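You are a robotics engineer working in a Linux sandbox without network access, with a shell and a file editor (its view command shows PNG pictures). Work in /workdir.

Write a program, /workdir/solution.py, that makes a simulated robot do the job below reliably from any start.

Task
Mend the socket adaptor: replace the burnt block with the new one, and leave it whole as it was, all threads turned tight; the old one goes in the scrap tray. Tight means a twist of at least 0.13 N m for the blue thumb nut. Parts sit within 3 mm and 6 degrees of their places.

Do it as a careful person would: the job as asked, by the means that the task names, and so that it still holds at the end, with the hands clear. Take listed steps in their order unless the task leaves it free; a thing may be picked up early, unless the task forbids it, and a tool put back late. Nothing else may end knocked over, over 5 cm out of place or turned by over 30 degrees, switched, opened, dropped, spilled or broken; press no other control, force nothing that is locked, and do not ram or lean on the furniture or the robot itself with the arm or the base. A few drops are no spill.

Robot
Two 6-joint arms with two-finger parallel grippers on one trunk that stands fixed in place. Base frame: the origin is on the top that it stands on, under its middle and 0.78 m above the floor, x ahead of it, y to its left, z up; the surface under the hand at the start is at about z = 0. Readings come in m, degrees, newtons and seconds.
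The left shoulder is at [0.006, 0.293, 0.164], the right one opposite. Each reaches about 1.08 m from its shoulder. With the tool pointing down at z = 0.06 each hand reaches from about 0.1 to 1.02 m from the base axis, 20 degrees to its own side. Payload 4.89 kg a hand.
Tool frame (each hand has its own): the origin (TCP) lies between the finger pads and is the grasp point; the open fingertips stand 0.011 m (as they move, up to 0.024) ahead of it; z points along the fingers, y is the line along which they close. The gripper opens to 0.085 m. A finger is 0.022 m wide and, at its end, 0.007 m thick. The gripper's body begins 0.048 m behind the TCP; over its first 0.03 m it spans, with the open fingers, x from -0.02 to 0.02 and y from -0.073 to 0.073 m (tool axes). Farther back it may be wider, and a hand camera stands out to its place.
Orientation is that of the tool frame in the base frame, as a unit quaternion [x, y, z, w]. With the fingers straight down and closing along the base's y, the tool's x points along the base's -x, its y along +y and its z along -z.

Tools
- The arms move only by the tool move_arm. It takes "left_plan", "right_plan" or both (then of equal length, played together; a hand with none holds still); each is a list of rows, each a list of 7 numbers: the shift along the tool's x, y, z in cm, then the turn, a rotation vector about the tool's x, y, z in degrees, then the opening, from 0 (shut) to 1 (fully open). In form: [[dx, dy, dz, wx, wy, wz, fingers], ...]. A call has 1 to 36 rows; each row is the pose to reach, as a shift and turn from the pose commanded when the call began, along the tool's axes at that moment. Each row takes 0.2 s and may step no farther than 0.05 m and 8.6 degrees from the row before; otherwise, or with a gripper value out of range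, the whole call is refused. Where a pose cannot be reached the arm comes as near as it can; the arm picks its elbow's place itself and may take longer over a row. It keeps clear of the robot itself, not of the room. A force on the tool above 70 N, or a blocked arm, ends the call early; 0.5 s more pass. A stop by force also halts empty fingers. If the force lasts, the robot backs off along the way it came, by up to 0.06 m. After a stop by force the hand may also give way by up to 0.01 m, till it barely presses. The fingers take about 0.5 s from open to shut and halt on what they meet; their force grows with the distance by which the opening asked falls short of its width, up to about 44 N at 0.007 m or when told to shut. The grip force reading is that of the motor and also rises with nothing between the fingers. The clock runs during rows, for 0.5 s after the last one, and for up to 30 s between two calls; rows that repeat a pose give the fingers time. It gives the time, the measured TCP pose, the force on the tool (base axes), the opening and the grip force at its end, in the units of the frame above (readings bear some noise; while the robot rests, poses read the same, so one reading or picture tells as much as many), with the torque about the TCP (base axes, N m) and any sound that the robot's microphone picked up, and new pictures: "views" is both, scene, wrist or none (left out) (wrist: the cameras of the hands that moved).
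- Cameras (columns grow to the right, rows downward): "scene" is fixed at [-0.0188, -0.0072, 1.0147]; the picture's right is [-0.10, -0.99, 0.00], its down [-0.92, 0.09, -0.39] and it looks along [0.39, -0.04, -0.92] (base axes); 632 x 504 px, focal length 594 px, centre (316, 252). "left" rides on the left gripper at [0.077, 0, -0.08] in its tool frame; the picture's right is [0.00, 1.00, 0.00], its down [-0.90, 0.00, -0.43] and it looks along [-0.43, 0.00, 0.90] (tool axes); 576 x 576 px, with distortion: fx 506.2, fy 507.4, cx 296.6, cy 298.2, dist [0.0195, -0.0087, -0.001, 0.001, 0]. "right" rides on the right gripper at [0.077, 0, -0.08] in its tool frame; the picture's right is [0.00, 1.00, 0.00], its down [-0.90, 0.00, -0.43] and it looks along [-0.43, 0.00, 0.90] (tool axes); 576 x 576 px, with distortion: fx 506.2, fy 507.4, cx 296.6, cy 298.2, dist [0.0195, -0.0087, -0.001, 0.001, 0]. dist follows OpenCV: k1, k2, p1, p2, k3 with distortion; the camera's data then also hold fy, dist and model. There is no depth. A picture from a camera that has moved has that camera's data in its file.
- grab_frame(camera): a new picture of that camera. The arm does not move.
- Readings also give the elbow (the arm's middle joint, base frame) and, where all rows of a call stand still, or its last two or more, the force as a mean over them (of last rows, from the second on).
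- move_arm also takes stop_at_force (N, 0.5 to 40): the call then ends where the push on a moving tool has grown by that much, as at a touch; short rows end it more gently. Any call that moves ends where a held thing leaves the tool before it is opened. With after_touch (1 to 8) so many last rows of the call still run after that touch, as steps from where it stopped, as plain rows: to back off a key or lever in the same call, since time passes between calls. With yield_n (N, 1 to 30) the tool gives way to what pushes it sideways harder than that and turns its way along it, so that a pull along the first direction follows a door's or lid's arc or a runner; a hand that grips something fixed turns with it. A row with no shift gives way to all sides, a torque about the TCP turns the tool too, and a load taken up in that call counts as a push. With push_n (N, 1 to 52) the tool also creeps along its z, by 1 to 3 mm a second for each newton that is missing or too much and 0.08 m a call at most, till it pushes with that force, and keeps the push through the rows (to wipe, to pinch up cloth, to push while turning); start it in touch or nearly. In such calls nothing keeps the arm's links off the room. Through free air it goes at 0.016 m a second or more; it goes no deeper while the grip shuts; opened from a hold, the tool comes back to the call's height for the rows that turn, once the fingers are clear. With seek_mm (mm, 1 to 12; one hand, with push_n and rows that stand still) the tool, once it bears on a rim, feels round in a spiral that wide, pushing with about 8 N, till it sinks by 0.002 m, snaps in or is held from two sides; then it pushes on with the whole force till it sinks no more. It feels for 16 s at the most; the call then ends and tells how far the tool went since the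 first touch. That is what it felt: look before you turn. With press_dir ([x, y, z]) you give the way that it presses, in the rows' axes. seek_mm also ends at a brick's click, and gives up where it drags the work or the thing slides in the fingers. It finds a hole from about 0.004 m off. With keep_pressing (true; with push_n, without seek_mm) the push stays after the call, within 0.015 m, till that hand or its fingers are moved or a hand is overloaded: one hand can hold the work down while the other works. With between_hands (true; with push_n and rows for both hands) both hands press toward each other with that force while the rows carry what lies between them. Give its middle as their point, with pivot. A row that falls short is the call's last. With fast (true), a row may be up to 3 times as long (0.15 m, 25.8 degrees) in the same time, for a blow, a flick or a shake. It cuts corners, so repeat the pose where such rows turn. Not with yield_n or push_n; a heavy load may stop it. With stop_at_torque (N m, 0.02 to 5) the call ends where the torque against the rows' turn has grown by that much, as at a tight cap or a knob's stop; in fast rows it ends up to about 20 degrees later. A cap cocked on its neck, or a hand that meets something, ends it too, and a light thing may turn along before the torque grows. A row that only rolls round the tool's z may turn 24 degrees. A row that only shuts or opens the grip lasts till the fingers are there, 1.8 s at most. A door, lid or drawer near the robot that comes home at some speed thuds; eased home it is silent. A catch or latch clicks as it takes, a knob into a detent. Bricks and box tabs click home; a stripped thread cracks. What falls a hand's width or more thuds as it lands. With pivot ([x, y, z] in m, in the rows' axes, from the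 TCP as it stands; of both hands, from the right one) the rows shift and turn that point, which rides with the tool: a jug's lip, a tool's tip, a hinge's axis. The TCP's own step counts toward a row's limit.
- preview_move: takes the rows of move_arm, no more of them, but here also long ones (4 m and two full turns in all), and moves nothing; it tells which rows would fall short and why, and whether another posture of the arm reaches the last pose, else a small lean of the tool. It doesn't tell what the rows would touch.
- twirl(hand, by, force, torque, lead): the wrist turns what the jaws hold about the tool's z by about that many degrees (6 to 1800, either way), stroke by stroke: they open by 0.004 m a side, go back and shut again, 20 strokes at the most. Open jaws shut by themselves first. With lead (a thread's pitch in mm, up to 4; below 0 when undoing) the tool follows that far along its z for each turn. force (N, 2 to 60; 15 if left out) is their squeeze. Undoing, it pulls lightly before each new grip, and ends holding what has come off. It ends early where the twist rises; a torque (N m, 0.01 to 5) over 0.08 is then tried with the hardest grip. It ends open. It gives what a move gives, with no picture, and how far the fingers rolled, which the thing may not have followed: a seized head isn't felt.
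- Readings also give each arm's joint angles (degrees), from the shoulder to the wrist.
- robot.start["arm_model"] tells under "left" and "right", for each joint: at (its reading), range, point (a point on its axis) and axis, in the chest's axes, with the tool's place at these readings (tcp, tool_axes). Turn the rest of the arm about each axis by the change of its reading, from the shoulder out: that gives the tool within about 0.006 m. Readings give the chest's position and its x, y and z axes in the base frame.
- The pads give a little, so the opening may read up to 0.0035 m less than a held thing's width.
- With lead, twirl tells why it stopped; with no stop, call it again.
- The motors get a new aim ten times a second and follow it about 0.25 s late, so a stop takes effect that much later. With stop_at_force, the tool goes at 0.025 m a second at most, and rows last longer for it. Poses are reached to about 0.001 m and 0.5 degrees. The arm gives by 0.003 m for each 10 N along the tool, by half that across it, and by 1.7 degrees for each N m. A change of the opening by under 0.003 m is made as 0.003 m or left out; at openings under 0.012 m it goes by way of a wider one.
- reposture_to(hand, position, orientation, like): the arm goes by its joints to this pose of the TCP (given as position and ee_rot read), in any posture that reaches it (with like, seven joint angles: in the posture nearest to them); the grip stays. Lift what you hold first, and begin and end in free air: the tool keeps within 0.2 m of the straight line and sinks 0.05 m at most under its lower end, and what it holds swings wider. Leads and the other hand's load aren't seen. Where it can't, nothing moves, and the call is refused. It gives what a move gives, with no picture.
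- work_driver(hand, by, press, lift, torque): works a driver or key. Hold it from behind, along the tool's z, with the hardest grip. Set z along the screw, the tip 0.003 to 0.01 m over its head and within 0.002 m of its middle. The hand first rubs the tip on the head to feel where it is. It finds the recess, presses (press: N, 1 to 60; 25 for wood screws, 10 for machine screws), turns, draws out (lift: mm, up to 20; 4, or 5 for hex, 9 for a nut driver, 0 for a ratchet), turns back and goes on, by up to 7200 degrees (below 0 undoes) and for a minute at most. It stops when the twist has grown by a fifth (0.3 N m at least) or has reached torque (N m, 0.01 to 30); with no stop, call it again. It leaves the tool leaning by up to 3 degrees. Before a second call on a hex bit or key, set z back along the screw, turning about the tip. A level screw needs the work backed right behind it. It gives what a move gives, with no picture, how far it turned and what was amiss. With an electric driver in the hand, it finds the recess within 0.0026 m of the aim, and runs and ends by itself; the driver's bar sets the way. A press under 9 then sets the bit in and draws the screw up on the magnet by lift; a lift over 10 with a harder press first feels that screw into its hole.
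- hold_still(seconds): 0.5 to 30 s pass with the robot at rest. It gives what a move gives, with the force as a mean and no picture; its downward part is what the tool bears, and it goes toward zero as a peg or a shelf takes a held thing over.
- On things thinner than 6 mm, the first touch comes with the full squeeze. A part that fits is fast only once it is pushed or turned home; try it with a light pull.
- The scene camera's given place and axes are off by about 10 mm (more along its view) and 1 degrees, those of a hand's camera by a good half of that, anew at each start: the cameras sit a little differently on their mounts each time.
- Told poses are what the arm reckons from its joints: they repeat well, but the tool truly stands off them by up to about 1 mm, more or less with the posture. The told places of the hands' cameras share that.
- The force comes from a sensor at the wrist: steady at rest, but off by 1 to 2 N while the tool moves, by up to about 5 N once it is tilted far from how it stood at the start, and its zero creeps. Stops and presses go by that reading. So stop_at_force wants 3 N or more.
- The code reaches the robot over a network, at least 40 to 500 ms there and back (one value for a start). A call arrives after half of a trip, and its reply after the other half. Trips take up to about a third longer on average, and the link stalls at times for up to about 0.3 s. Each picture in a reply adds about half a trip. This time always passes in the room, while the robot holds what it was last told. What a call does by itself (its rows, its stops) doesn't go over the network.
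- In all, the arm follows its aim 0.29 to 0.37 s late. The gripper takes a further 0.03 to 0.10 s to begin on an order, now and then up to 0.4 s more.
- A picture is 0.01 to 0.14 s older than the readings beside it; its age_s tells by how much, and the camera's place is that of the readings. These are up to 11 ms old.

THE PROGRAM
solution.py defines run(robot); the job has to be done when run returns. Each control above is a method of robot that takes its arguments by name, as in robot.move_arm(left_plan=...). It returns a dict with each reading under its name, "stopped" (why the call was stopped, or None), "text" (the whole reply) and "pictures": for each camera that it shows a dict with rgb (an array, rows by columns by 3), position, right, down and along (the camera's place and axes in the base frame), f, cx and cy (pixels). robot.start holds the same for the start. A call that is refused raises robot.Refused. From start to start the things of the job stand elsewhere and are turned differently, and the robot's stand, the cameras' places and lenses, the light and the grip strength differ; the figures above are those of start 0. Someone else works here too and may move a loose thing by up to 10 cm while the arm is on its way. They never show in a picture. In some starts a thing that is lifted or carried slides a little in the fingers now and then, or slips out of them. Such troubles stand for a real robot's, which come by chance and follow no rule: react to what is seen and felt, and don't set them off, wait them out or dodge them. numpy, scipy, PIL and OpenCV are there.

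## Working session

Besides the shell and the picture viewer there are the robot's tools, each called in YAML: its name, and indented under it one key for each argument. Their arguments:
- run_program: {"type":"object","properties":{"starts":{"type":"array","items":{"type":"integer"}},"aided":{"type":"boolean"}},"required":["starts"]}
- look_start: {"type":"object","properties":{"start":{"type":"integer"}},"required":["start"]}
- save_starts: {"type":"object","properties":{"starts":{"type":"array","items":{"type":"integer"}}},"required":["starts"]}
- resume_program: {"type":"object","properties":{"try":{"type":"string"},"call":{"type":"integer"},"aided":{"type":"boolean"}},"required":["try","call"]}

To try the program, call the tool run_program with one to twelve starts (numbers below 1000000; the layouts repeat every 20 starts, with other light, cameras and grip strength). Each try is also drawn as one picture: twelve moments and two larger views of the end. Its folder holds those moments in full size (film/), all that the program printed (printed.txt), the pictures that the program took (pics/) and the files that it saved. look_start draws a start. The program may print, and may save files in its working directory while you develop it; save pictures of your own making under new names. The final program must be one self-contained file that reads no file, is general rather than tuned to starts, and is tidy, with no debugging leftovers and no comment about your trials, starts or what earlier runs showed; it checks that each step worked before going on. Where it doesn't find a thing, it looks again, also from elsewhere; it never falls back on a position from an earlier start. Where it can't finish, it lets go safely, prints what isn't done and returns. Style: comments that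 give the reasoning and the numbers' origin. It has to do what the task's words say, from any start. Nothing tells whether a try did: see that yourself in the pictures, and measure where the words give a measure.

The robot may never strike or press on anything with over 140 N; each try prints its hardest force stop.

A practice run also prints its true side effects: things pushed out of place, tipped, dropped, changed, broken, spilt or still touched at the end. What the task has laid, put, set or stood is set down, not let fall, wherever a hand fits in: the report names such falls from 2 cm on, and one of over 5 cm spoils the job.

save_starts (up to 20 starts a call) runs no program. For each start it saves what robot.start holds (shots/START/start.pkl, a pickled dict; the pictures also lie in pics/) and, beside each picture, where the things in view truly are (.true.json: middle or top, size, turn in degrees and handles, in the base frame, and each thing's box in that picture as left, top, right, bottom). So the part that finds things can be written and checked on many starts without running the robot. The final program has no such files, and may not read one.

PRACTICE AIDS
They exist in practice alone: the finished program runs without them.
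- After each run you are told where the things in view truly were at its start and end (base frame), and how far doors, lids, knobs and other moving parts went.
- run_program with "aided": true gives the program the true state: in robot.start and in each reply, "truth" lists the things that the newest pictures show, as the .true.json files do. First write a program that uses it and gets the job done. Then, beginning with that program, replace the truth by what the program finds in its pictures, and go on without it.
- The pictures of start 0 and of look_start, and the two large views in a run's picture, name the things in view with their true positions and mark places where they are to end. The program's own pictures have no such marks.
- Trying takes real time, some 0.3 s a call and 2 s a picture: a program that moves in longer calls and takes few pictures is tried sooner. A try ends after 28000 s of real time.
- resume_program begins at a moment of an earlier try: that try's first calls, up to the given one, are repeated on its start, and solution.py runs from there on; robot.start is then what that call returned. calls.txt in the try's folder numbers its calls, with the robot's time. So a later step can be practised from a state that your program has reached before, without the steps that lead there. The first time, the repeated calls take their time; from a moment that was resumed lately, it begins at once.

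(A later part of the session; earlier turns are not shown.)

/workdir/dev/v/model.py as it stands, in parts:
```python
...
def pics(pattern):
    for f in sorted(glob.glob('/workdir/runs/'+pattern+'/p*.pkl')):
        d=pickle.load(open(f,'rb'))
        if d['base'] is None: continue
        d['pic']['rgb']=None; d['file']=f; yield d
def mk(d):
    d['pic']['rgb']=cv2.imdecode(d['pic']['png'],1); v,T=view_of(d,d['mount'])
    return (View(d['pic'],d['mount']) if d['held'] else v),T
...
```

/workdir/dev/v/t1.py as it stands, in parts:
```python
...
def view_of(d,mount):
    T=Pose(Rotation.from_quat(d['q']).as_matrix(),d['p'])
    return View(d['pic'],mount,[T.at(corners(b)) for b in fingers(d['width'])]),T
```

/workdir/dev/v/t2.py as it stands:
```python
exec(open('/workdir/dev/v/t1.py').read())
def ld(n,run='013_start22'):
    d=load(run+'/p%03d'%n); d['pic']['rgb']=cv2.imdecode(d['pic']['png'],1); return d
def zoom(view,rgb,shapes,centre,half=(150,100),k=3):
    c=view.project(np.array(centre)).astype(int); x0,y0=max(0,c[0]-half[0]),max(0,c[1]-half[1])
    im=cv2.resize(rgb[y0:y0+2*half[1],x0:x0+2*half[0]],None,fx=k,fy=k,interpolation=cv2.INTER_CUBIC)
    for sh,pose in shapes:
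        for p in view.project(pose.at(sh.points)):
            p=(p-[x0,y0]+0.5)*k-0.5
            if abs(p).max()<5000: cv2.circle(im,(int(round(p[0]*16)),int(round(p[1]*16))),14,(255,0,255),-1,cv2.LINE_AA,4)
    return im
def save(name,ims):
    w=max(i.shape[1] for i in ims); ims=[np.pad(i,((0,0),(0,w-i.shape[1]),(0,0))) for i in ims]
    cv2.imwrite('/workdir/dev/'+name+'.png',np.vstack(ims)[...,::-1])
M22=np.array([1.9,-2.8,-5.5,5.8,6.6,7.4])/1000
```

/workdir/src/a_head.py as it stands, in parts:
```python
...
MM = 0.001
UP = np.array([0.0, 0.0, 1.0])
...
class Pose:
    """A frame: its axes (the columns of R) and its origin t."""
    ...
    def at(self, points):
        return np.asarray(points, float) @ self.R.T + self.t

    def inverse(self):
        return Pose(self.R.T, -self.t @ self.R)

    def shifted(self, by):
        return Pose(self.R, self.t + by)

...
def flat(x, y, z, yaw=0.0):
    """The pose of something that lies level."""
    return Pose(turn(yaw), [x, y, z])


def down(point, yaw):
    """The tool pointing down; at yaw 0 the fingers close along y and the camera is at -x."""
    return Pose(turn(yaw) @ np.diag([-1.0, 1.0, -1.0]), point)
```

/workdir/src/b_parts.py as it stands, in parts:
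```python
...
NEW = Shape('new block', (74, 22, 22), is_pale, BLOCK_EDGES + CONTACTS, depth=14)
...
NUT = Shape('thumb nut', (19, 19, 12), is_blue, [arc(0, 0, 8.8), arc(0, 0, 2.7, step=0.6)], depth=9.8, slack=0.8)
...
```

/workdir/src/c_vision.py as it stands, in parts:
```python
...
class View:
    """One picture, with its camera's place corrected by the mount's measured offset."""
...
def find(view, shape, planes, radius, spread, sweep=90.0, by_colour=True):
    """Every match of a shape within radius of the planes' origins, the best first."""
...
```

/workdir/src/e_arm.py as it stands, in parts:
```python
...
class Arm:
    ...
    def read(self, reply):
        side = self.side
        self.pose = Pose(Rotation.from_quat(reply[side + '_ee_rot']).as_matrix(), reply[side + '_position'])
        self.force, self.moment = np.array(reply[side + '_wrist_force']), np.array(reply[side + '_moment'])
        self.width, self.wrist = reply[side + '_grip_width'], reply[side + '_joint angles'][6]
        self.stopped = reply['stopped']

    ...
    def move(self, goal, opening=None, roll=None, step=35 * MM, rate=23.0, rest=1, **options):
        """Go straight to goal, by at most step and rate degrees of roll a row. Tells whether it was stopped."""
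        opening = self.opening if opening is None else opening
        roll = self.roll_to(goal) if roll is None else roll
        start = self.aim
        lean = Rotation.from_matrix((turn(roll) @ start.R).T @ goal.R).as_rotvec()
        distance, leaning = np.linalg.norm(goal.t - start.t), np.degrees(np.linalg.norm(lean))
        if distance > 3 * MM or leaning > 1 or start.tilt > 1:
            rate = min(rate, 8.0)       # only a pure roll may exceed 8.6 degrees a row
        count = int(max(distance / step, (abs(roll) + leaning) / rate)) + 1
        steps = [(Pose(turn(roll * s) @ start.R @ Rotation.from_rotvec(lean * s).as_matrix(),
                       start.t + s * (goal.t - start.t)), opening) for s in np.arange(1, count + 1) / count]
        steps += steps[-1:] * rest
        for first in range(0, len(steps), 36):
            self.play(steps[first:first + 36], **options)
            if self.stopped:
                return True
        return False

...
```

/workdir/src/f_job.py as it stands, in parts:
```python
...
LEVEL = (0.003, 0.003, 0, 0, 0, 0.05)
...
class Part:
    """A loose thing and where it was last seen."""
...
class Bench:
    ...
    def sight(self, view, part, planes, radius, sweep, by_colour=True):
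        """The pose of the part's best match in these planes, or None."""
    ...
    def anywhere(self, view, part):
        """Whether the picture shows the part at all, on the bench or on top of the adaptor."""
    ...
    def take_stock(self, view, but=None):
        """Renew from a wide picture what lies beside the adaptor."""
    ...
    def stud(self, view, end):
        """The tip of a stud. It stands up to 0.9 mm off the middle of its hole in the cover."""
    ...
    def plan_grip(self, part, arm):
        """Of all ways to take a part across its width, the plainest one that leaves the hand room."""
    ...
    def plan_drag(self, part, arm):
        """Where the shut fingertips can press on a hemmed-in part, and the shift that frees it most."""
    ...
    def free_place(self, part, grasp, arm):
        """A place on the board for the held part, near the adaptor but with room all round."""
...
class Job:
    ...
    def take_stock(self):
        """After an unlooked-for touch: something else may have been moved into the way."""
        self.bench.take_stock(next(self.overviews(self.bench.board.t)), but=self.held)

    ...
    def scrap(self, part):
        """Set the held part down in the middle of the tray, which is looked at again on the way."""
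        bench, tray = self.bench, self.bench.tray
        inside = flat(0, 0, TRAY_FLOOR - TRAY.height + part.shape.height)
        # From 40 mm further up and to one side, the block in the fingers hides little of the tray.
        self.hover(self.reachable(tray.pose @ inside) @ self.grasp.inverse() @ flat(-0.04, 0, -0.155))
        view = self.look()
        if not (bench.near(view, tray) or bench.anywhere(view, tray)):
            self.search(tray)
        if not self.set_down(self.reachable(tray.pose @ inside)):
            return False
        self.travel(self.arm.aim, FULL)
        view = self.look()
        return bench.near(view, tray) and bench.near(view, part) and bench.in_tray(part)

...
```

```bash
cd /workdir; python3 - <<'E'
def sub(f,a,b):
    s=open(f).read(); assert s.count(a)==1,(f,a,s.count(a)); open(f,'w').write(s.replace(a,b))
sub('src/e_arm.py',"""        if distance > 3 * MM or leaning > 1 or start.tilt > 1:
""","""        if distance > 0.2 * MM * abs(roll) / rate or leaning > 1 or start.tilt > 1:
""")
sub('src/f_job.py',"# From 40 mm further up and to one side, the block in the fingers hides little of the tray.","# From 155 mm up and 40 mm to one side, the block in the fingers hides little of the tray.")
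E
cat > dev/v/env.py <<'E'
exec(open('/workdir/dev/v/model.py').read())
for f in ('e_arm','f_job'): exec(open(f'/workdir/src/{f}.py').read())
class FakeArm(Arm):
    def __init__(s,T,wrist=45): s.aim=s.pose=T; s.wrist=wrist-T.yaw; s.foot=np.array([0.006,-0.293,0.164])
def F(p): return None if p is None else '%s y%.1f t%.1f'%(np.round(p.t*1000,1).tolist(),p.yaw,p.tilt)
E
cat > dev/v/s1.py <<'E'
exec(open('/workdir/dev/v/env.py').read())
b=Bench(flat(.3356,.0406,.063,90))
def V(n):
    d=ld(n); d['mount']=M22; v,T=view_of(d,M22); return (View(d['pic'],M22) if d['held'] else v),T
t=time.time(); b.take_stock(V(5)[0]); print(F(b.board),F(b.new.pose),F(b.tray.pose),time.time()-t)
for n,e in ((217,-1),(294,1),(300,1),(306,1)): print(n,b.stud(V(n)[0],e)*1000)
for n,p in ((204,(.2145,-.1095,.021)),(209,(.2145,-.1095,.021)),(286,(.2146,.0408,.021)),(207,(.2145,-.1095,.021)),(213,(.2145,-.1095,.021)),(21,(.3355,-.0155,.108)),(222,(.3352,-.0149,.113))):
    print(n,[(F(m.pose),round(m.score,2)) for m in find(V(n)[0],NUT,[flat(*p)],.012,LEVEL,by_colour=False)])
nut=b.nuts[0]; nut.pose=flat(.3,.2,.021)
for n in (204,207,144,202):
    nut.pose=flat(.3,.2,.021); t=time.time(); print('any',n,b.anywhere(V(n)[0],nut),F(nut.pose),round(time.time()-t,1))
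for n,part in ((144,b.plate),(186,b.plate),(170,b.new),(202,b.cover),(141,b.burnt),(207,b.cover)):
    t=time.time(); print('any',n,part.shape.name,b.anywhere(V(n)[0],part),F(part.pose),round(time.time()-t,1))
arm=FakeArm(down([.33,.04,.15],0))
b.plate.pose=flat(.3356-.041-.016-.005,.04,.017,90); g=b.plan_grip(b.plate,arm); print(F(g.tool),g.room); tool,s=b.plan_drag(b.plate,arm); print(F(tool),s)
t=time.time(); print(F(b.free_place(b.plate,down([0,0,.016],0),arm)),time.time()-t)
# in-hand bias with the refined block
for r in sorted(glob.glob('/workdir/runs/014*')):
    s=''
    for d in pics(r.split('/')[-1]):
        t=[x for x in d['truth'] if x['name']=='new block']
        if d['held'] and t:
            v,T=mk(d); true=np.array(t[0]['centre'])+[0,0,.011]; ex=T@Pose(*d['grasp'])
            p=b.sight(v,Part(NEW,ex),[ex,ex.shifted(-.005*UP)],.012,4,by_colour=False); e=(T.inverse().at(p.t)-T.inverse().at(true))*1000
            s+=' (%.1f %.1f t%.0f)'%(e[0],e[2],p.tilt)
    print(r[-7:],s)
E
python3 dev/v/s1.py
```

```text
[345.5, -19.4, 9.0] y89.9 t0.0 [313.6, -142.8, 34.1] y90.3 t3.8 [418.9, -144.1, 37.0] y90.0 t0.0 3.1130380630493164
217 [335.7267 -14.7947 107.    ]
294 [336.0637  97.1385 107.    ]
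300 [335.6896  97.8679 107.    ]
306 [335.783   97.5912 107.    ]
204 [('[215.0, -109.5, 21.0] y-0.0 t0.0', np.float64(0.65))]
209 [('[215.0, -109.5, 21.0] y-0.0 t0.0', np.float64(0.73))]
286 [('[214.7, 40.8, 21.0] y-0.0 t0.0', np.float64(0.72))]
207 [('[214.9, -109.2, 21.0] y-0.0 t0.0', np.float64(0.82))]
213 [('[214.5, -109.2, 21.0] y-0.0 t0.0', np.float64(0.93))]
21 [('[335.7, -15.6, 108.0] y-0.0 t0.0', np.float64(1.0))]
222 [('[335.1, -15.0, 113.0] y-0.0 t0.0', np.float64(0.93))]
any 204 True [215.0, -109.5, 21.0] y-0.0 t0.0 0.1
any 207 True [214.9, -109.2, 21.0] y-0.0 t0.0 0.2
any 144 False [300.0, 200.0, 21.0] y-0.0 t0.0 0.4
any 202 False [300.0, 200.0, 21.0] y-0.0 t0.0 0.4
any 144 guard plate False [335.6, 40.6, 83.0] y90.0 t0.0 9.9
any 186 guard plate True [336.4, 41.8, 83.1] y89.9 t0.0 10.0
any 170 new block True [334.8, 41.9, 75.1] y90.0 t0.0 8.1
any 202 cover True [336.1, 42.3, 96.0] y89.9 t0.0 13.4
any 141 burnt block True [420.7, -142.1, 34.0] y89.8 t0.0 1.2
any 207 cover True [335.7, 41.6, 97.3] y89.9 t0.0 2.8
[273.6, 40.0, 33.2] y90.0 t0.0 -0.01889361270054127
[273.6, 40.0, 40.7] y-0.0 t0.0 [-0.03  0.    0.  ]
[275.4, -149.3, 17.0] y-0.0 t0.0 1.2395961284637451
start23  (0.5 -0.4 t0) (0.1 -0.3 t0) (0.1 -0.3 t0) (0.5 0.1 t0) (0.2 -0.8 t0) (-0.2 -0.3 t0)
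start24  (0.3 -0.8 t0) (0.4 -0.8 t0) (0.2 -1.3 t0) (-0.5 -0.5 t0) (0.1 -0.3 t0) (-0.1 -1.0 t0)
start25  (0.2 0.6 t0) (-0.1 0.1 t0) (0.1 0.8 t0) (0.0 0.7 t0) (0.8 0.7 t0) (0.0 0.8 t0)
start26  (0.1 -0.1 t0) (0.0 -0.7 t0) (-0.4 -0.2 t0) (-0.5 -0.2 t0) (-0.4 -0.4 t0) (-0.2 -0.5 t0)
start27  (0.3 -0.2 t0) (0.5 -1.0 t0) (-0.2 -0.5 t0) (-0.3 -0.2 t0) (-0.1 -0.1 t0) (0.1 -0.5 t0)
start28  (0.1 -0.3 t0) (0.2 -0.1 t0) (-0.4 -0.2 t0) (0.2 -0.0 t0) (-0.0 -0.1 t0) (0.2 0.1 t0)
start29  (0.3 -0.9 t0) (-0.0 -0.4 t0) (-0.5 -0.7 t0) (0.1 -0.4 t0) (0.2 -0.6 t0) (-0.3 -0.4 t0)
start30  (0.3 -0.4 t0) (0.6 0.1 t0) (0.2 -0.2 t0) (-0.1 -0.1 t0) (-0.3 0.0 t0) (-0.2 0.3 t0)
start31  (0.1 0.6 t0) (0.1 0.1 t0) (-0.1 -0.1 t0) (-0.1 0.5 t0) (-0.3 -0.2 t0) (-0.6 0.8 t0)
start32  (0.2 -0.2 t0) (0.2 0.1 t0) (-0.1 -0.3 t0) (0.3 0.3 t0) (0.1 0.2 t0) (0.3 -0.3 t0)
```

```bash
cd /workdir && cat build.sh && wc -l src/*.py && cat src/a_head.py src/b_parts.py
```

```text
#!/bin/bash
cd /workdir
cat src/[a-y]_*.py > solution.py
[ "$1" = final ] || cat src/z_debug.py >> solution.py
python3 -m py_compile solution.py && wc -l solution.py
   81 src/a_head.py
  126 src/b_parts.py
  190 src/c_vision.py
   55 src/d_hand.py
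  108 src/e_arm.py
  713 src/f_job.py
   63 src/z_debug.py
 1336 total
"""Mend the socket adaptor with the right arm.

The leaflet gives the order of the parts: base, block, red guard plate, cover, two thumb nuts.
"""
from collections import namedtuple
from contextlib import suppress
from functools import partial
from itertools import chain

import cv2
import numpy as np
from scipy.optimize import least_squares
from scipy.spatial.transform import Rotation

MM = 0.001
UP = np.array([0.0, 0.0, 1.0])


class Trouble(Exception):
    """A step could not be done, even after trying again."""


# ---------------------------------------------------------------------------------------------
# Poses
# ---------------------------------------------------------------------------------------------

def turn(degrees, axis=UP):
    """Rotation matrix for a turn about an axis."""
    return Rotation.from_rotvec(np.radians(degrees) * np.asarray(axis, float)).as_matrix()


def wrap(degrees, period=360.0):
    """The angle brought into -period/2 .. period/2."""
    return (degrees + period / 2) % period - period / 2


def ring(radius, count):
    """Level offsets: none at all, then count of them evenly round a circle."""
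    return [np.zeros(3)] + [turn(360 * k / count) @ [radius, 0, 0] for k in range(count)]


class Pose:
    """A frame: its axes (the columns of R) and its origin t."""

    def __init__(self, R, t):
        self.R, self.t = np.asarray(R, float), np.asarray(t, float)

    def __matmul__(self, other):
        return Pose(self.R @ other.R, self.at(other.t))

    def at(self, points):
        return np.asarray(points, float) @ self.R.T + self.t

    def inverse(self):
        return Pose(self.R.T, -self.t @ self.R)

    def shifted(self, by):
        return Pose(self.R, self.t + by)

    def nudged(self, step):
        """Shifted by step[:3] and turned by the rotation vector step[3:], in its own axes."""
        return self @ Pose(Rotation.from_rotvec(step[3:]).as_matrix(), step[:3])

    @property
    def yaw(self):
        return np.degrees(np.arctan2(-self.R[0, 1], self.R[1, 1]))

    @property
    def tilt(self):
        return np.degrees(np.arccos(min(1.0, abs(self.R[2, 2]))))


def flat(x, y, z, yaw=0.0):
    """The pose of something that lies level."""
    return Pose(turn(yaw), [x, y, z])


def down(point, yaw):
    """The tool pointing down; at yaw 0 the fingers close along y and the camera is at -x."""
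    return Pose(turn(yaw) @ np.diag([-1.0, 1.0, -1.0]), point)


# ---------------------------------------------------------------------------------------------
# The parts. Each is known by the edges of its top face; its frame lies in the middle of that
# face, with x along its length. All sizes are the parts' own, in mm.
# ---------------------------------------------------------------------------------------------

def arc(x, y, radius, z=0.0, start=0.0, sweep=2 * np.pi, step=1.0):
    """Rows of (point, tangent) along an arc, one every step mm."""
    count = max(2, int(round(radius * sweep / step)))
    a = start + sweep * (np.arange(count) + 0.5) / count
    return np.column_stack([x + radius * np.cos(a), y + radius * np.sin(a), z + 0 * a,
                            -np.sin(a), np.cos(a), 0 * a])


def line(a, b, step=2.0):
    """Rows of (point, tangent) along a straight edge."""
    a, b = np.array(a, float), np.array(b, float)
    length = np.linalg.norm(b - a)
    count = max(1, int(round(length / step)))
    share = (np.arange(count)[:, None] + 0.5) / count
    return np.hstack([a + share * (b - a), np.tile((b - a) / length, (count, 1))])


def outline(length, width, corner, z=0.0):
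    """Rows of (point, tangent) round a rectangle with rounded corners."""
    a, b = length / 2 - corner, width / 2 - corner
    rows = []
    for s in (1, -1):
        rows += [line((-a, s * width / 2, z), (a, s * width / 2, z)),
                 line((s * length / 2, -b, z), (s * length / 2, b, z))]
    for k, (sx, sy) in enumerate(((1, 1), (-1, 1), (-1, -1), (1, -1))):
        rows.append(arc(sx * a, sy * b, corner, z, k * np.pi / 2, np.pi / 2, step=2.0))
    return np.vstack(rows)


def holes(places, radius, z=0.0, step=1.0):
    """Round edges on the part's middle line, in pairs about its centre."""
    return np.vstack([arc(s * x, 0, radius, z, step=step) for x in places for s in (1, -1)])


def ramp(value, low, high):
    return np.clip((value - low) / (high - low), 0.0, 1.0)


def excess(rgb, channel):
    """How far one colour stands out over the others; the 60 keeps dark grain from counting."""
    others = np.delete(rgb, channel, axis=-1)
    rival = others[..., 0] if channel == 2 else others.max(-1)
    return (rgb[..., channel] - rival) / (rgb.sum(-1) + 60.0)


# How much a pixel looks like each part, 0 to 1. The ramps run from the most that the wooden board
# or the dark table gives to the least that the part gives under glare.
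def is_blue(rgb):
    return ramp(excess(rgb, 2), 0.08, 0.16)


def is_red(rgb):
    return ramp(excess(rgb, 0), 0.12, 0.22)


def is_green(rgb):
    return ramp(excess(rgb, 1), 0.01, 0.06)


def is_pale(rgb):
    return ramp(rgb.min(-1) / (rgb.max(-1) + 1.0), 0.55, 0.70) * ramp(rgb.max(-1), 60.0, 100.0)


def is_charred(rgb):
    return ramp(-rgb.max(-1), -130.0, -95.0) * (1.0 - is_green(rgb)) * (1.0 - is_blue(rgb))


def is_wood(rgb):
    total = rgb.sum(-1) + 60.0
    return ramp((rgb[..., 0] - rgb[..., 2]) / total, 0.08, 0.14) * ramp((rgb[..., 1] - rgb[..., 2]) / total, 0.03, 0.06)


class Shape:
    """What a part looks like from above, and how far down its sides the fingertips go."""

    def __init__(self, name, size, colour, edges, depth=0.0, least=0.6, slack=0.0):
        rows = np.vstack(edges)
        self.name, self.colour, self.depth, self.least, self.slack = name, colour, depth * MM, least, slack * MM
        self.length, self.width, self.height = np.array(size) * MM
        self.round = size[0] == size[1]
        self.points, self.tangents = rows[:, :3] * MM, rows[:, 3:]
        self.box = np.array([[-0.5, -0.5, -1], [0.5, 0.5, 0]]) * size * MM
        x, y = np.meshgrid(np.linspace(*self.box[:, 0], 9), np.linspace(*self.box[:, 1], 5))
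        self.underside = np.column_stack([x.ravel(), y.ravel(), np.full(x.size, -self.height)])

    def face(self, x, y):
        """Which of these points of the top plane belong to the face."""
        if self.round:
            return np.hypot(x, y) < self.width / 2
        return (abs(x) < self.length / 2) & (abs(y) < self.width / 2)


PINS = (12.5, 31.5)     # where the plugs' pins go through cover, plate and block
COVER_EDGES = [outline(135, 58, 6), holes([22], 18.5, step=2.0), holes(PINS, 2.5, z=-10)]
# A bevelled edge shows in the middle of its bevel, 0.3 mm under the face.
BLOCK_EDGES = [outline(73.8, 21.8, 2, z=-0.3), holes([22], 3.2, z=-0.25)]
CONTACTS = [holes(PINS, 2.4, z=0.1, step=1.3), holes(PINS, 4.55, z=0.1, step=2.5)]

SHUT = Shape('adaptor', (135, 58, 33), is_pale, COVER_EDGES)
COVER = Shape('cover', (135, 58, 33), is_pale, COVER_EDGES + [holes([56], 3.2)], depth=20)
PLATE = Shape('guard plate', (98, 32, 8), is_red, [outline(98, 32, 3), holes(PINS + (43,), 2.7)], depth=6.8)
NEW = Shape('new block', (74, 22, 22), is_pale, BLOCK_EDGES + CONTACTS, depth=14)
BURNT = Shape('burnt block', (74, 22, 22), is_charred, BLOCK_EDGES, depth=14)
NUT = Shape('thumb nut', (19, 19, 12), is_blue, [arc(0, 0, 8.8), arc(0, 0, 2.7, step=0.6)], depth=9.8, slack=0.8)
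BASE = Shape('base', (135, 58, 13), None, [outline(135, 58, 6), outline(129, 52, 0.1)])
# A stud's chamfered tip and its two flanks, as seen from the side that x points to.
STUD_TIP = Shape('stud', (5, 5, 11), None, [arc(0, 0, 1.5, step=0.5), arc(0, 0, 2.5, -1, np.pi / 2, np.pi, 0.5)]
                 + [line((0, y, -1.5), (0, y, -9.5), step=0.8) for y in (2.5, -2.5)])
# The tray's rim is rounded and the board's edges are long and partly hidden, so fewer points match.
TRAY = Shape('scrap tray', (130, 90, 28), is_green, [outline(130, 90, 10)], least=0.35)
BOARD = Shape('board', (400, 320, 9), is_wood, [outline(400, 320, 0.1)], least=0.35)

# Heights above the rim of the base.
TOP = {NEW: 12 * MM, BURNT: 12 * MM, PLATE: 20 * MM, COVER: 33 * MM, NUT: 45 * MM}    # each part seated
STUD_TOP, CRADLE_TOP, BOARD_TOP = 44 * MM, -7 * MM, -54 * MM
STUD = 56 * MM                      # from the middle of the base to either threaded stud
CRADLE = (158 * MM, 82 * MM)        # length and width of the stand that the base lies in
TRAY_FLOOR = 4 * MM                 # above what the tray stands on
PITCH, THREAD = 0.8 * MM, 5 * MM    # a nut runs 5 mm on its thread; above that the stud is plain
```

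```bash
cd /workdir && cat src/c_vision.py src/d_hand.py
```

```text
# ---------------------------------------------------------------------------------------------
# Seeing
# ---------------------------------------------------------------------------------------------

Found = namedtuple('Found', 'pose score seen pairs')


class View:
    """One picture, with its camera's place corrected by the mount's measured offset."""

    def __init__(self, picture, mount=np.zeros(6), hidden=()):
        u, _, v = np.linalg.svd(np.column_stack([picture['right'], picture['down'], picture['along']]))
        self.told = Pose(u @ v, picture['position'])
        self.camera = self.told.nudged(mount)
        self.focal = np.array([picture['f'], picture.get('fy') or picture['f']])
        self.centre = np.array([picture['cx'], picture['cy']])
        self.dist = np.zeros(5) if picture.get('dist') is None else np.array(picture['dist'], float)
        self.rgb = cv2.GaussianBlur(picture['rgb'].astype(np.float32), (0, 0), 0.8)   # against grain
        self.clear = np.zeros(self.rgb.shape[:2], np.uint8)
        self.clear[3:-3, 3:-3] = 1
        for corners in hidden:
            hull = cv2.convexHull(np.round(self.project(corners)).astype(np.int32))
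            cv2.fillConvexPoly(self.clear, hull, 0)

    def project(self, points, camera=None):
        """Pixels of points in the base frame (OpenCV's lens model)."""
        q = (camera or self.camera).inverse().at(points)
        depth = np.maximum(q[..., 2], MM)
        x, y = q[..., 0] / depth, q[..., 1] / depth
        k1, k2, p1, p2, k3 = self.dist
        r2 = np.minimum(x * x + y * y, 1.5)     # the polynomial folds back far outside the picture
        k = 1 + r2 * (k1 + r2 * (k2 + r2 * k3))
        return np.stack([x * k + 2 * p1 * x * y + p2 * (r2 + 2 * x * x),
                         y * k + p1 * (r2 + 2 * y * y) + 2 * p2 * x * y], -1) * self.focal + self.centre

    def sample(self, pixels):
        """Colours at a 2-d array of pixels, and whether each of them is in clear view."""
        u, v = np.clip(pixels, -9, 9999).astype(np.float32).transpose(2, 0, 1)
        return (cv2.remap(self.rgb, u, v, cv2.INTER_LINEAR, borderMode=cv2.BORDER_REPLICATE),
                cv2.remap(self.clear, u, v, cv2.INTER_NEAREST) > 0)

    def edges(self, points, tangents, reach):
        """For points of a model's edges: the picture's edge within reach pixels across each.

        Gives the pixel, the edge's normal, the offset along it, a weight and the visibility.
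        """
        pixel = self.project(points)
        along = self.project(points + 0.1 * MM * tangents) - pixel
        along /= np.linalg.norm(along, axis=1, keepdims=True) + 1e-9
        normal = along[:, ::-1] * [1, -1]
        steps = np.arange(-reach - 1.5, reach + 1.6, 0.5)
        across = pixel[:, None] + steps[:, None] * normal[:, None]
        before, _ = self.sample(across - along[:, None])
        middle, clear = self.sample(across)
        after, _ = self.sample(across + along[:, None])
        profile = (before + middle + after) / 3
        slope = np.linalg.norm(profile[:, 2:] - profile[:, :-2], axis=2)
        skew = np.linalg.norm(after - before, axis=2)[:, 1:-1] / 2
        steps = steps[1:-1]
        # Only a ridge of the slope that runs the model's way counts; the nearer one is preferred.
        inner = slope[:, 1:-1]
        ridge = (inner >= slope[:, :-2]) & (inner > slope[:, 2:]) & (skew[:, 1:-1] < 0.7 * inner)
        merit = ridge * np.sqrt(inner) * np.exp(-0.5 * (steps[1:-1] / reach) ** 2)
        rows, best = np.arange(len(pixel)), merit.argmax(1)
        a, b, c = (slope[rows, best + k] for k in range(3))
        offset = steps[best + 1] + 0.25 * np.clip((a - c) / np.minimum(a - 2 * b + c, -1e-6), -1, 1)
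        visible = clear[:, clear.shape[1] // 2]
        # Grain alone gives slopes of up to about 3 grey levels a pixel.
        return pixel, normal, offset, visible * ridge[rows, best] * ramp(b, 2.5, 7.0), visible


def fit(views, shape, pose, spread, reaches=(4, 3, 2, 2)):
    """Move a shape until its edges lie on those of the pictures.

    spread: how far (m, rad; in the shape's axes) the pose may be off; 0 holds that freedom fixed.
    The score is the share of its visible edge points that end within a pixel of an edge.
    """
    spread, total = np.asarray(spread, float), np.zeros(6)
    for reach in reaches:
        now, jacobian, offsets, weights, pairs, visible = pose.nudged(total), [], [], [], [], []
        for view in views:
            pixel, normal, offset, weight, seen = view.edges(now.at(shape.points), shape.tangents @ now.R.T, reach)
            moved = [view.project(now.nudged(1e-4 * axis).at(shape.points)) - pixel for axis in np.eye(6)]
            jacobian.append(np.einsum('kni,ni->nk', np.array(moved), normal) / 1e-4 * spread)
            offsets.append(offset), weights.append(weight), visible.append(seen)
            pairs.append((pixel + offset[:, None] * normal, normal))
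        jacobian, offsets, weights = np.vstack(jacobian), np.hstack(offsets), np.hstack(weights)
        used, step = total / np.where(spread > 0, spread, 1), np.zeros(6)
        for scale in (reach, reach / 2, reach / 3, reach / 3):      # false edges are let go by degrees
            w = weights / (1 + ((offsets - jacobian @ step) / scale) ** 2) ** 2
            step = np.linalg.solve((jacobian.T * w) @ jacobian + np.eye(6), (jacobian.T * w) @ offsets - used)
        total = total + step * spread
    slack = max(1.0, shape.slack * views[-1].focal[0] / np.linalg.norm(pose.t - views[-1].camera.t))
    good = weights * (abs(offsets - jacobian @ step) < slack)
    visible = np.hstack(visible)
    pairs = [pair + (share,) for pair, share in zip(pairs, np.split(good, len(views)))]
    return Found(pose.nudged(total), good.sum() / max(1, visible.sum()), visible.mean(), pairs)


def candidates(view, shape, plane, radius, sweep=90.0, cell=MM, count=4):
    """Likely poses of a shape's top face in a plane, within radius and sweep degrees of its frame.

    The picture is laid flat on that plane, so the face appears at its true size, and is compared
    with the shape by the direction of its edges and by its colour.
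    """
    half = int(np.hypot(shape.length, shape.width) / 2 / cell) + 5
    reach = int(radius / cell) + 1
    x, y = np.meshgrid(*2 * [np.arange(-half - reach, half + reach + 1) * cell])
    rgb, clear = view.sample(view.project(plane.at(np.stack([x, y, 0 * x], -1))))
    gx, gy = (cv2.Sobel(rgb, cv2.CV_32F, *order) / 8 for order in ((1, 0), (0, 1)))
    xx, yy, xy = (gx * gx).sum(2), (gy * gy).sum(2), (gx * gy).sum(2)
    strength = xx + yy + 6.0 ** 2       # edges of under 6 grey levels a cell fade out
    picture = np.dstack([(yy - xx) / strength, -2 * xy / strength, shape.colour(rgb) if shape.colour else 0 * xx])
    picture = (picture * clear[..., None]).astype(np.float32)

    # The turn between two templates moves the face's ends by 2.5 cells.
    turns = [0.0] if shape.round else np.linspace(-sweep, sweep, int(np.radians(2 * sweep) * half / 2.5) + 2)
    x, y = np.meshgrid(*2 * [np.arange(-half, half + 1) * cell])
    on_top = shape.points[:, 2] > -MM
    best = np.full((2 * reach + 1,) * 2, -9.0, np.float32)
    best_turn = np.zeros_like(best)
    for angle in turns:
        R = turn(angle)
        column, row = np.round(shape.points[on_top] @ R.T / cell + half).astype(int).T[:2]
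        tx, ty = (shape.tangents[on_top] @ R.T).T[:2]
        template = np.zeros(x.shape + (3,), np.float32)
        np.add.at(template, (row, column), np.column_stack([tx * tx - ty * ty, 2 * tx * ty, 0 * tx]) / len(tx))
        if shape.colour:
            inside = shape.face(R[0, 0] * x + R[1, 0] * y, R[0, 1] * x + R[1, 1] * y).astype(np.uint8)
            around = cv2.dilate(inside, np.ones((9, 9), np.uint8)) - inside
            template[..., 2] = 0.5 * inside / inside.sum() - 0.2 * around / around.sum()
        match = cv2.matchTemplate(picture, cv2.GaussianBlur(template, (0, 0), 0.6), cv2.TM_CCORR)
        best_turn[match > best] = angle
        best = np.maximum(best, match)
    poses = []
    while len(poses) < count and best.max() > 0.2:
        row, column = np.unravel_index(best.argmax(), best.shape)
        poses.append(plane @ flat((column - reach) * cell, (row - reach) * cell, 0, best_turn[row, column]))
        cv2.circle(best, (int(column), int(row)), max(3, int(0.4 * shape.width / cell)), -9.0, -1)
    return poses


def coloured(view, shape, pose):
    """How much of the visible face has the shape's colour."""
    x, y = np.meshgrid(np.linspace(-0.45, 0.45, 21) * shape.length, np.linspace(-0.45, 0.45, 11) * shape.width)
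    rgb, clear = view.sample(view.project(pose.at(np.stack([x, y, 0 * x], -1))))
    clear &= shape.face(x, y)
    return float(shape.colour(rgb)[clear].mean()) if clear.any() else 0.0


def find(view, shape, planes, radius, spread, sweep=90.0, by_colour=True):
    """Every match of a shape within radius of the planes' origins, the best first."""
    matches = []
    for plane in planes:
        # A cell is about two pixels, and fine enough for the shape's smallest features.
        cell = max(2 * np.linalg.norm(plane.t - view.camera.t) / view.focal[0], shape.length / 170)
        cell = min(cell, shape.width / 16)
        for start in candidates(view, shape, plane, radius, sweep, cell):
            found = fit([view], shape, start, spread)
            if (found.score >= shape.least and found.seen >= 0.5
                    and not (by_colour and shape.colour and coloured(view, shape, found.pose) < 0.35)):
                matches.append(found)
    return sorted(matches, key=lambda found: -found.score)


def calibrate(views, matches, height):
    """The camera's offset on its mount and the cover's pose, from views of it from all sides.

    An error of the mount turns with the wrist while the cover stays put, which tells them apart.
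    """
    def residuals(x):
        points = flat(x[6], x[7], height, x[8]).at(SHUT.points)
        rows = [x[:6] / [0.006, 0.006, 0.006, 0.01, 0.01, 0.01]]    # the mount's stated tolerance
        for view, match in zip(views, matches):
            pixels, normals, weights = match.pairs[0]
            rows.append(((view.project(points, view.told.nudged(x[:6])) - pixels) * normals).sum(1) * weights)
        return np.hstack(rows)

    first = matches[0].pose
    best = least_squares(residuals, [0, 0, 0, 0, 0, 0, first.t[0], first.t[1], first.yaw], loss='soft_l1',
                         x_scale=[MM] * 3 + [0.005] * 3 + [MM, MM, 0.5])
    return best.x[:6], flat(best.x[6], best.x[7], height, best.x[8]), np.sqrt(np.mean(best.fun ** 2))



def triangulate(rays):
    """The point nearest to several lines, each given by two of its points."""
    across = [np.eye(3) - np.outer(b - a, b - a) / ((b - a) @ (b - a)) for a, b in rays]
    return np.linalg.solve(sum(across), sum(m @ a for m, (a, _) in zip(across, rays)))

# ---------------------------------------------------------------------------------------------
# The gripper's outline, for the pictures and for keeping clear of things
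# ---------------------------------------------------------------------------------------------

FULL = 85 * MM      # the widest opening


def tip(opening):
    """How far the fingertips stand ahead of the TCP; they swing forward as they close."""
    return np.interp(opening, np.array([19, 32, 58, 76, 85]) * MM, np.array([23.7, 23, 18.6, 13.5, 11]) * MM)


def fingers(opening):
    """Boxes (two opposite corners, tool frame) round pad, finger and knuckle on either side."""
    a, end = opening / 2 / MM, tip(opening) / MM
    return [np.array([[-x, s * (a + inner), end - low], [x, s * (a + outer), end - high]]) * MM
            for s in (1, -1)
            for x, inner, outer, low, high in ((11, 0, 7.5, 0, 38), (11, 6, 16, 10, 45), (20, 2, 33, 42, 70))]


def corners(box):
    return np.array([[box[i, 0], box[j, 1], box[k, 2]] for i in (0, 1) for j in (0, 1) for k in (0, 1)])


def hand_points(opening):
    """Points on the undersides of fingers, body and camera, in the tool frame."""
    knuckles = 58 + 0.18 * opening / MM     # the body spans 73 mm a side with the fingers open
    body = [[[-20, -knuckles, -48], [20, knuckles, -75]], [[-40, -74, -75], [40, 74, -99]],
            [[40, -30, -55], [108, 30, -99]]]
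    points = []
    for box in fingers(opening) + list(np.array(body) * MM):
        x, y = np.meshgrid(*(np.linspace(a, b, int(abs(b - a) / (8 * MM)) + 2) for a, b in box.T[:2]))
        points.append(np.column_stack([x.ravel(), y.ravel(), np.full(x.size, box[0, 2])]))
    return np.vstack(points)


Obstacle = namedtuple('Obstacle', 'top length width')      # a box that reaches down from its top's frame


def walls(top, length, width, thickness):
    """The four walls of an open box."""
    return ([Obstacle(top @ flat(0, s * (width - thickness) / 2, 0), length, thickness) for s in (1, -1)]
            + [Obstacle(top @ flat(s * (length - thickness) / 2, 0, 0), thickness, width) for s in (1, -1)])


def clearance(points, obstacles):
    """The least gap between sets of points (the last axis but one) and the obstacles."""
    gap = np.ones(points.shape[:-2])
    for top, length, width in obstacles:
        q = top.inverse().at(points)
        beside = np.maximum(abs(q[..., 0]) - length / 2, abs(q[..., 1]) - width / 2)
        gap = np.minimum(gap, np.maximum(beside, q[..., 2]).min(-1))
    return gap
```

```bash
cd /workdir && cat src/e_arm.py src/z_debug.py
```

```text
# ---------------------------------------------------------------------------------------------
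# Moving
# ---------------------------------------------------------------------------------------------

class Slipped(Exception):
    """What the fingers held has left them."""


class Arm:
    """One arm, moved to poses in the base frame."""

    WRIST = 169.0       # the last joint is used up to here; its range is 175 degrees either way

    def __init__(self, robot, side):
        self.robot, self.side = robot, side
        self.foot = np.array(robot.start['chest position']) + robot.start['arm_model'][side]['point'][0]
        self.read(robot.start)
        self.opening = self.width
        self.held_width = None
        # Rows count from the pose last commanded, which is not told. It is tracked in aim.
        self.aim, self.readings = self.pose, 1

    def read(self, reply):
        side = self.side
        self.pose = Pose(Rotation.from_quat(reply[side + '_ee_rot']).as_matrix(), reply[side + '_position'])
        self.force, self.moment = np.array(reply[side + '_wrist_force']), np.array(reply[side + '_moment'])
        self.width, self.wrist = reply[side + '_grip_width'], reply[side + '_joint angles'][6]
        self.stopped = reply['stopped']

    def play(self, steps, free=False, **options):
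        """Run rows of (pose, opening). free: the hand ends without touching anything fixed."""
        rows = []
        for pose, opening in steps:
            shift = self.aim.inverse() @ pose
            rows.append([*(shift.t * 100).tolist(), *Rotation.from_matrix(shift.R).as_rotvec(degrees=True).tolist(),
                         float(np.clip(opening / FULL, 0, 1))])
        self.read(self.robot.move_arm(**{self.side + '_plan': rows}, **options))
        self.aim, self.opening = steps[-1]
        if self.stopped or 'push_n' in options:
            self.aim, self.readings = self.pose, 1
        elif free:
            # The joints stick and slip by half a millimetre, so the readings are averaged.
            self.readings = min(self.readings + 1, 5)
            error = self.aim.inverse() @ self.pose
            self.aim = self.aim.nudged(np.r_[error.t, Rotation.from_matrix(error.R).as_rotvec()] / self.readings)
        if self.held_width and self.opening == 0 and self.width < self.held_width - 4 * MM:
            self.held_width = None
            raise Slipped()

    def wrist_at(self, goal, roll):
        """The wrist's angle after rolling to goal; the shoulder's swing adds to it."""
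        now, then = (np.degrees(np.arctan2(*(p - self.foot)[1::-1])) for p in (self.aim.t, goal.t))
        return self.wrist + wrap(then - now) - roll

    def roll_to(self, goal):
        """The way round to goal's yaw that keeps the wrist within its range."""
        roll = wrap(goal.yaw - self.aim.yaw)
        return min((roll, roll - np.copysign(360, roll)),
                   key=lambda way: max(abs(self.wrist_at(goal, way)), self.WRIST))

    def can_turn_to(self, goal):
        return abs(self.wrist_at(goal, self.roll_to(goal))) < self.WRIST - 4

    def move(self, goal, opening=None, roll=None, step=35 * MM, rate=23.0, rest=1, **options):
        """Go straight to goal, by at most step and rate degrees of roll a row. Tells whether it was stopped."""
        opening = self.opening if opening is None else opening
        roll = self.roll_to(goal) if roll is None else roll
        start = self.aim
        lean = Rotation.from_matrix((turn(roll) @ start.R).T @ goal.R).as_rotvec()
        distance, leaning = np.linalg.norm(goal.t - start.t), np.degrees(np.linalg.norm(lean))
        if distance > 0.2 * MM * abs(roll) / rate or leaning > 1 or start.tilt > 1:
            rate = min(rate, 8.0)       # only a pure roll may exceed 8.6 degrees a row
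        count = int(max(distance / step, (abs(roll) + leaning) / rate)) + 1
        steps = [(Pose(turn(roll * s) @ start.R @ Rotation.from_rotvec(lean * s).as_matrix(),
                       start.t + s * (goal.t - start.t)), opening) for s in np.arange(1, count + 1) / count]
        steps += steps[-1:] * rest
        for first in range(0, len(steps), 36):
            self.play(steps[first:first + 36], **options)
            if self.stopped:
                return True
        return False

    def go(self, goal, opening=None, **options):
        """A move through free air, which has to arrive."""
        if self.move(goal, opening, free=True, **options):
            raise Trouble('the arm was stopped on its way: %s' % self.stopped)
        if np.linalg.norm(self.pose.t - goal.t) > 6 * MM:
            raise Trouble('the arm cannot reach %s' % np.round(goal.t, 3))

    def feel(self, goal, force=4.0):
        """Go to goal slowly and stop at a touch. Tells whether there was one."""
        return self.move(goal, step=5 * MM, rest=0, stop_at_force=force)

    def grip(self, opening):
        if opening > 0:
            self.held_width = None
        self.play([(self.aim, opening)])

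    def roll(self, degrees, rise=0.0, **options):
        """Turn about the upright tool's axis, anticlockwise from above, and rise evenly."""
        goal = down(self.aim.t + rise * UP, self.aim.yaw + degrees)
        return self.move(goal, roll=degrees, rest=0, **options)

    def rest(self):
        """A reading at rest, where the force sensor is steady."""
        self.read(self.robot.hold_still(seconds=0.5))


# ---- development only ----
import pickle as _pk, traceback as _tb, time as _time
class _Spy:
    def __init__(s, robot):
        s._r=robot; s.start=robot.start; s.Refused=robot.Refused; s.n=0; s.t0=_time.time(); s.truth=robot.start.get('truth'); s.last=robot.start; s.job=None; s.log=[]; s.f=open('log.txt','w')
    def say(s,*a):
        print(*a,file=s.f,flush=True)
    def __getattr__(s,name):
        fn=getattr(s._r,name)
        def call(**kw):
            r=fn(**kw); s.n+=1
            if name=='grab_frame':
                s.truth=r.get('truth'); j=s.job; cam=kw['camera']; pic=dict(r['pictures'][cam]); pic['png']=cv2.imencode('.png',pic.pop('rgb'))[1]
                _pk.dump({'pic':pic,'p':j.arm.pose.t,'q':Rotation.from_matrix(j.arm.pose.R).as_quat(),'width':j.arm.width,'truth':s.truth,'mount':j.mount,'held':j.held and j.held.shape.name,
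                          'base':j.bench and (j.bench.base.R,j.bench.base.t),'grasp':j.grasp and (j.grasp.R,j.grasp.t)},open('p%03d.pkl'%s.n,'wb'))
                s.say(s.n,'PIC',' '.join('%s%s y%d t%d;'%(t['name'].split()[-2][:3]+t['name'].split()[-1][:3],np.round(np.array(t['centre'])*1000).astype(int).tolist(),t['yaw'],t['tilt']) for t in (s.truth or []) if 'centre' in t and any(k in t['name'] for k in('block','adaptor','nut','plate','tray'))))
            else:
                s.last=r; h='left' if 'left_plan' in kw else 'right'
                R=Pose(Rotation.from_quat(r[h+'_ee_rot']).as_matrix(),r[h+'_position'])
                extra=[l for l in r['text'].split('\n') if not l.startswith(('left','right','chest','clock','stopped'))]
                s.say(s.n,'%.0fs'%r['clock'],'[%.0f]'%(_time.time()-s.t0),name[:4],len(kw.get(h+'_plan',[])),{k:v for k,v in kw.items() if 'plan' not in k} or '',np.round(R.t*1000,1).tolist(),'y%.1f t%.1f'%(R.yaw,R.tilt),'w%.1f'%(r[h+'_grip_width']*1000),'F',list(r[h+'_wrist_force']),'Mz',r[h+'_moment'][2],'j7',r[h+'_joint angles'][6],('STOP '+r['stopped'][:200].replace('stopped in row','row').replace('(right hand): the ','').replace('force on the tool changed by as much as was asked','touch').split('; the')[0]) if r['stopped'] else '',extra or '')
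            return r
        return call
def _fmt(x):
    if isinstance(x,Pose): return '%s y%.1f t%.1f'%(np.round(x.t*1000,1).tolist(),x.yaw,x.tilt)
    if isinstance(x,Part): return x.shape.name
    if isinstance(x,Shape): return x.name
    if isinstance(x,Grip): return 'Grip '+_fmt(x.tool)+' op%.0f room%.1f'%(x.opening*1000,x.room*1000)
    if isinstance(x,Found): return '%s s%.2f v%.2f'%(_fmt(x.pose),x.score,x.seen)
    if isinstance(x,View): return 'view'
    if isinstance(x,(list,tuple)): return '['+', '.join(_fmt(y) for y in x[:2])+']'
    if isinstance(x,(bool,np.bool_,type(None),int,float,str)): return str(x)
    if isinstance(x,np.ndarray): return str(np.round(x,4).tolist())
    return ''
_run=run
_SPY=[None]
def _trace(owner,name,args=True):
    get=(lambda: owner[name]) if isinstance(owner,dict) else (lambda: getattr(owner,name))
    fn=get()
    def w(*a,**k):
        t0=_time.process_time()
        try: r=fn(*a,**k)
        except Exception as e:
            _SPY[0].say('   !!',name,repr(e)); raise
        dt=_time.process_time()-t0
        _SPY[0].say('   >>',name,' '.join(_fmt(x) for x in a if isinstance(x,(Part,Shape))),'->',_fmt(r),('grasp '+_fmt(a[0].grasp)) if name in('check_grasp','hold') and a[0].grasp else _fmt(a[1].pose) if name=='range_nut' else '','(%.1fs)'%dt if dt>1.5 and name in('find','free_place','plan_grip') else '')
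        return r
    if isinstance(owner,dict): owner[name]=w
    else: setattr(owner,name,w)
for _n in ('find','calibrate'): _trace(globals(),_n)
for _n in ('spot_adaptor','plan_grip','free_place','hold','check_grasp','put_on','is_seated','scrap','start_nut','tighten','search','pick','undo','run_down','range_nut','drag','plan_drag','stud','take_stock','anywhere','set_down','inspect','right'):
    for _c in (Job,Bench):
        if hasattr(_c,_n): _trace(_c,_n)
_init=Job.__init__
def _init2(self,robot):
    robot.job=self; _init(self,robot)
Job.__init__=_init2
def run(robot):
    spy=_SPY[0]=_Spy(robot)
    try: _run(spy)
    except Exception: print(_tb.format_exc()[-1500:])
    print('calls',spy.n,'clock',spy.last['clock'],'wall %.0f'%(_time.time()-spy.t0),'began',_time.strftime('%H:%M:%S',_time.gmtime(spy.t0)))
```

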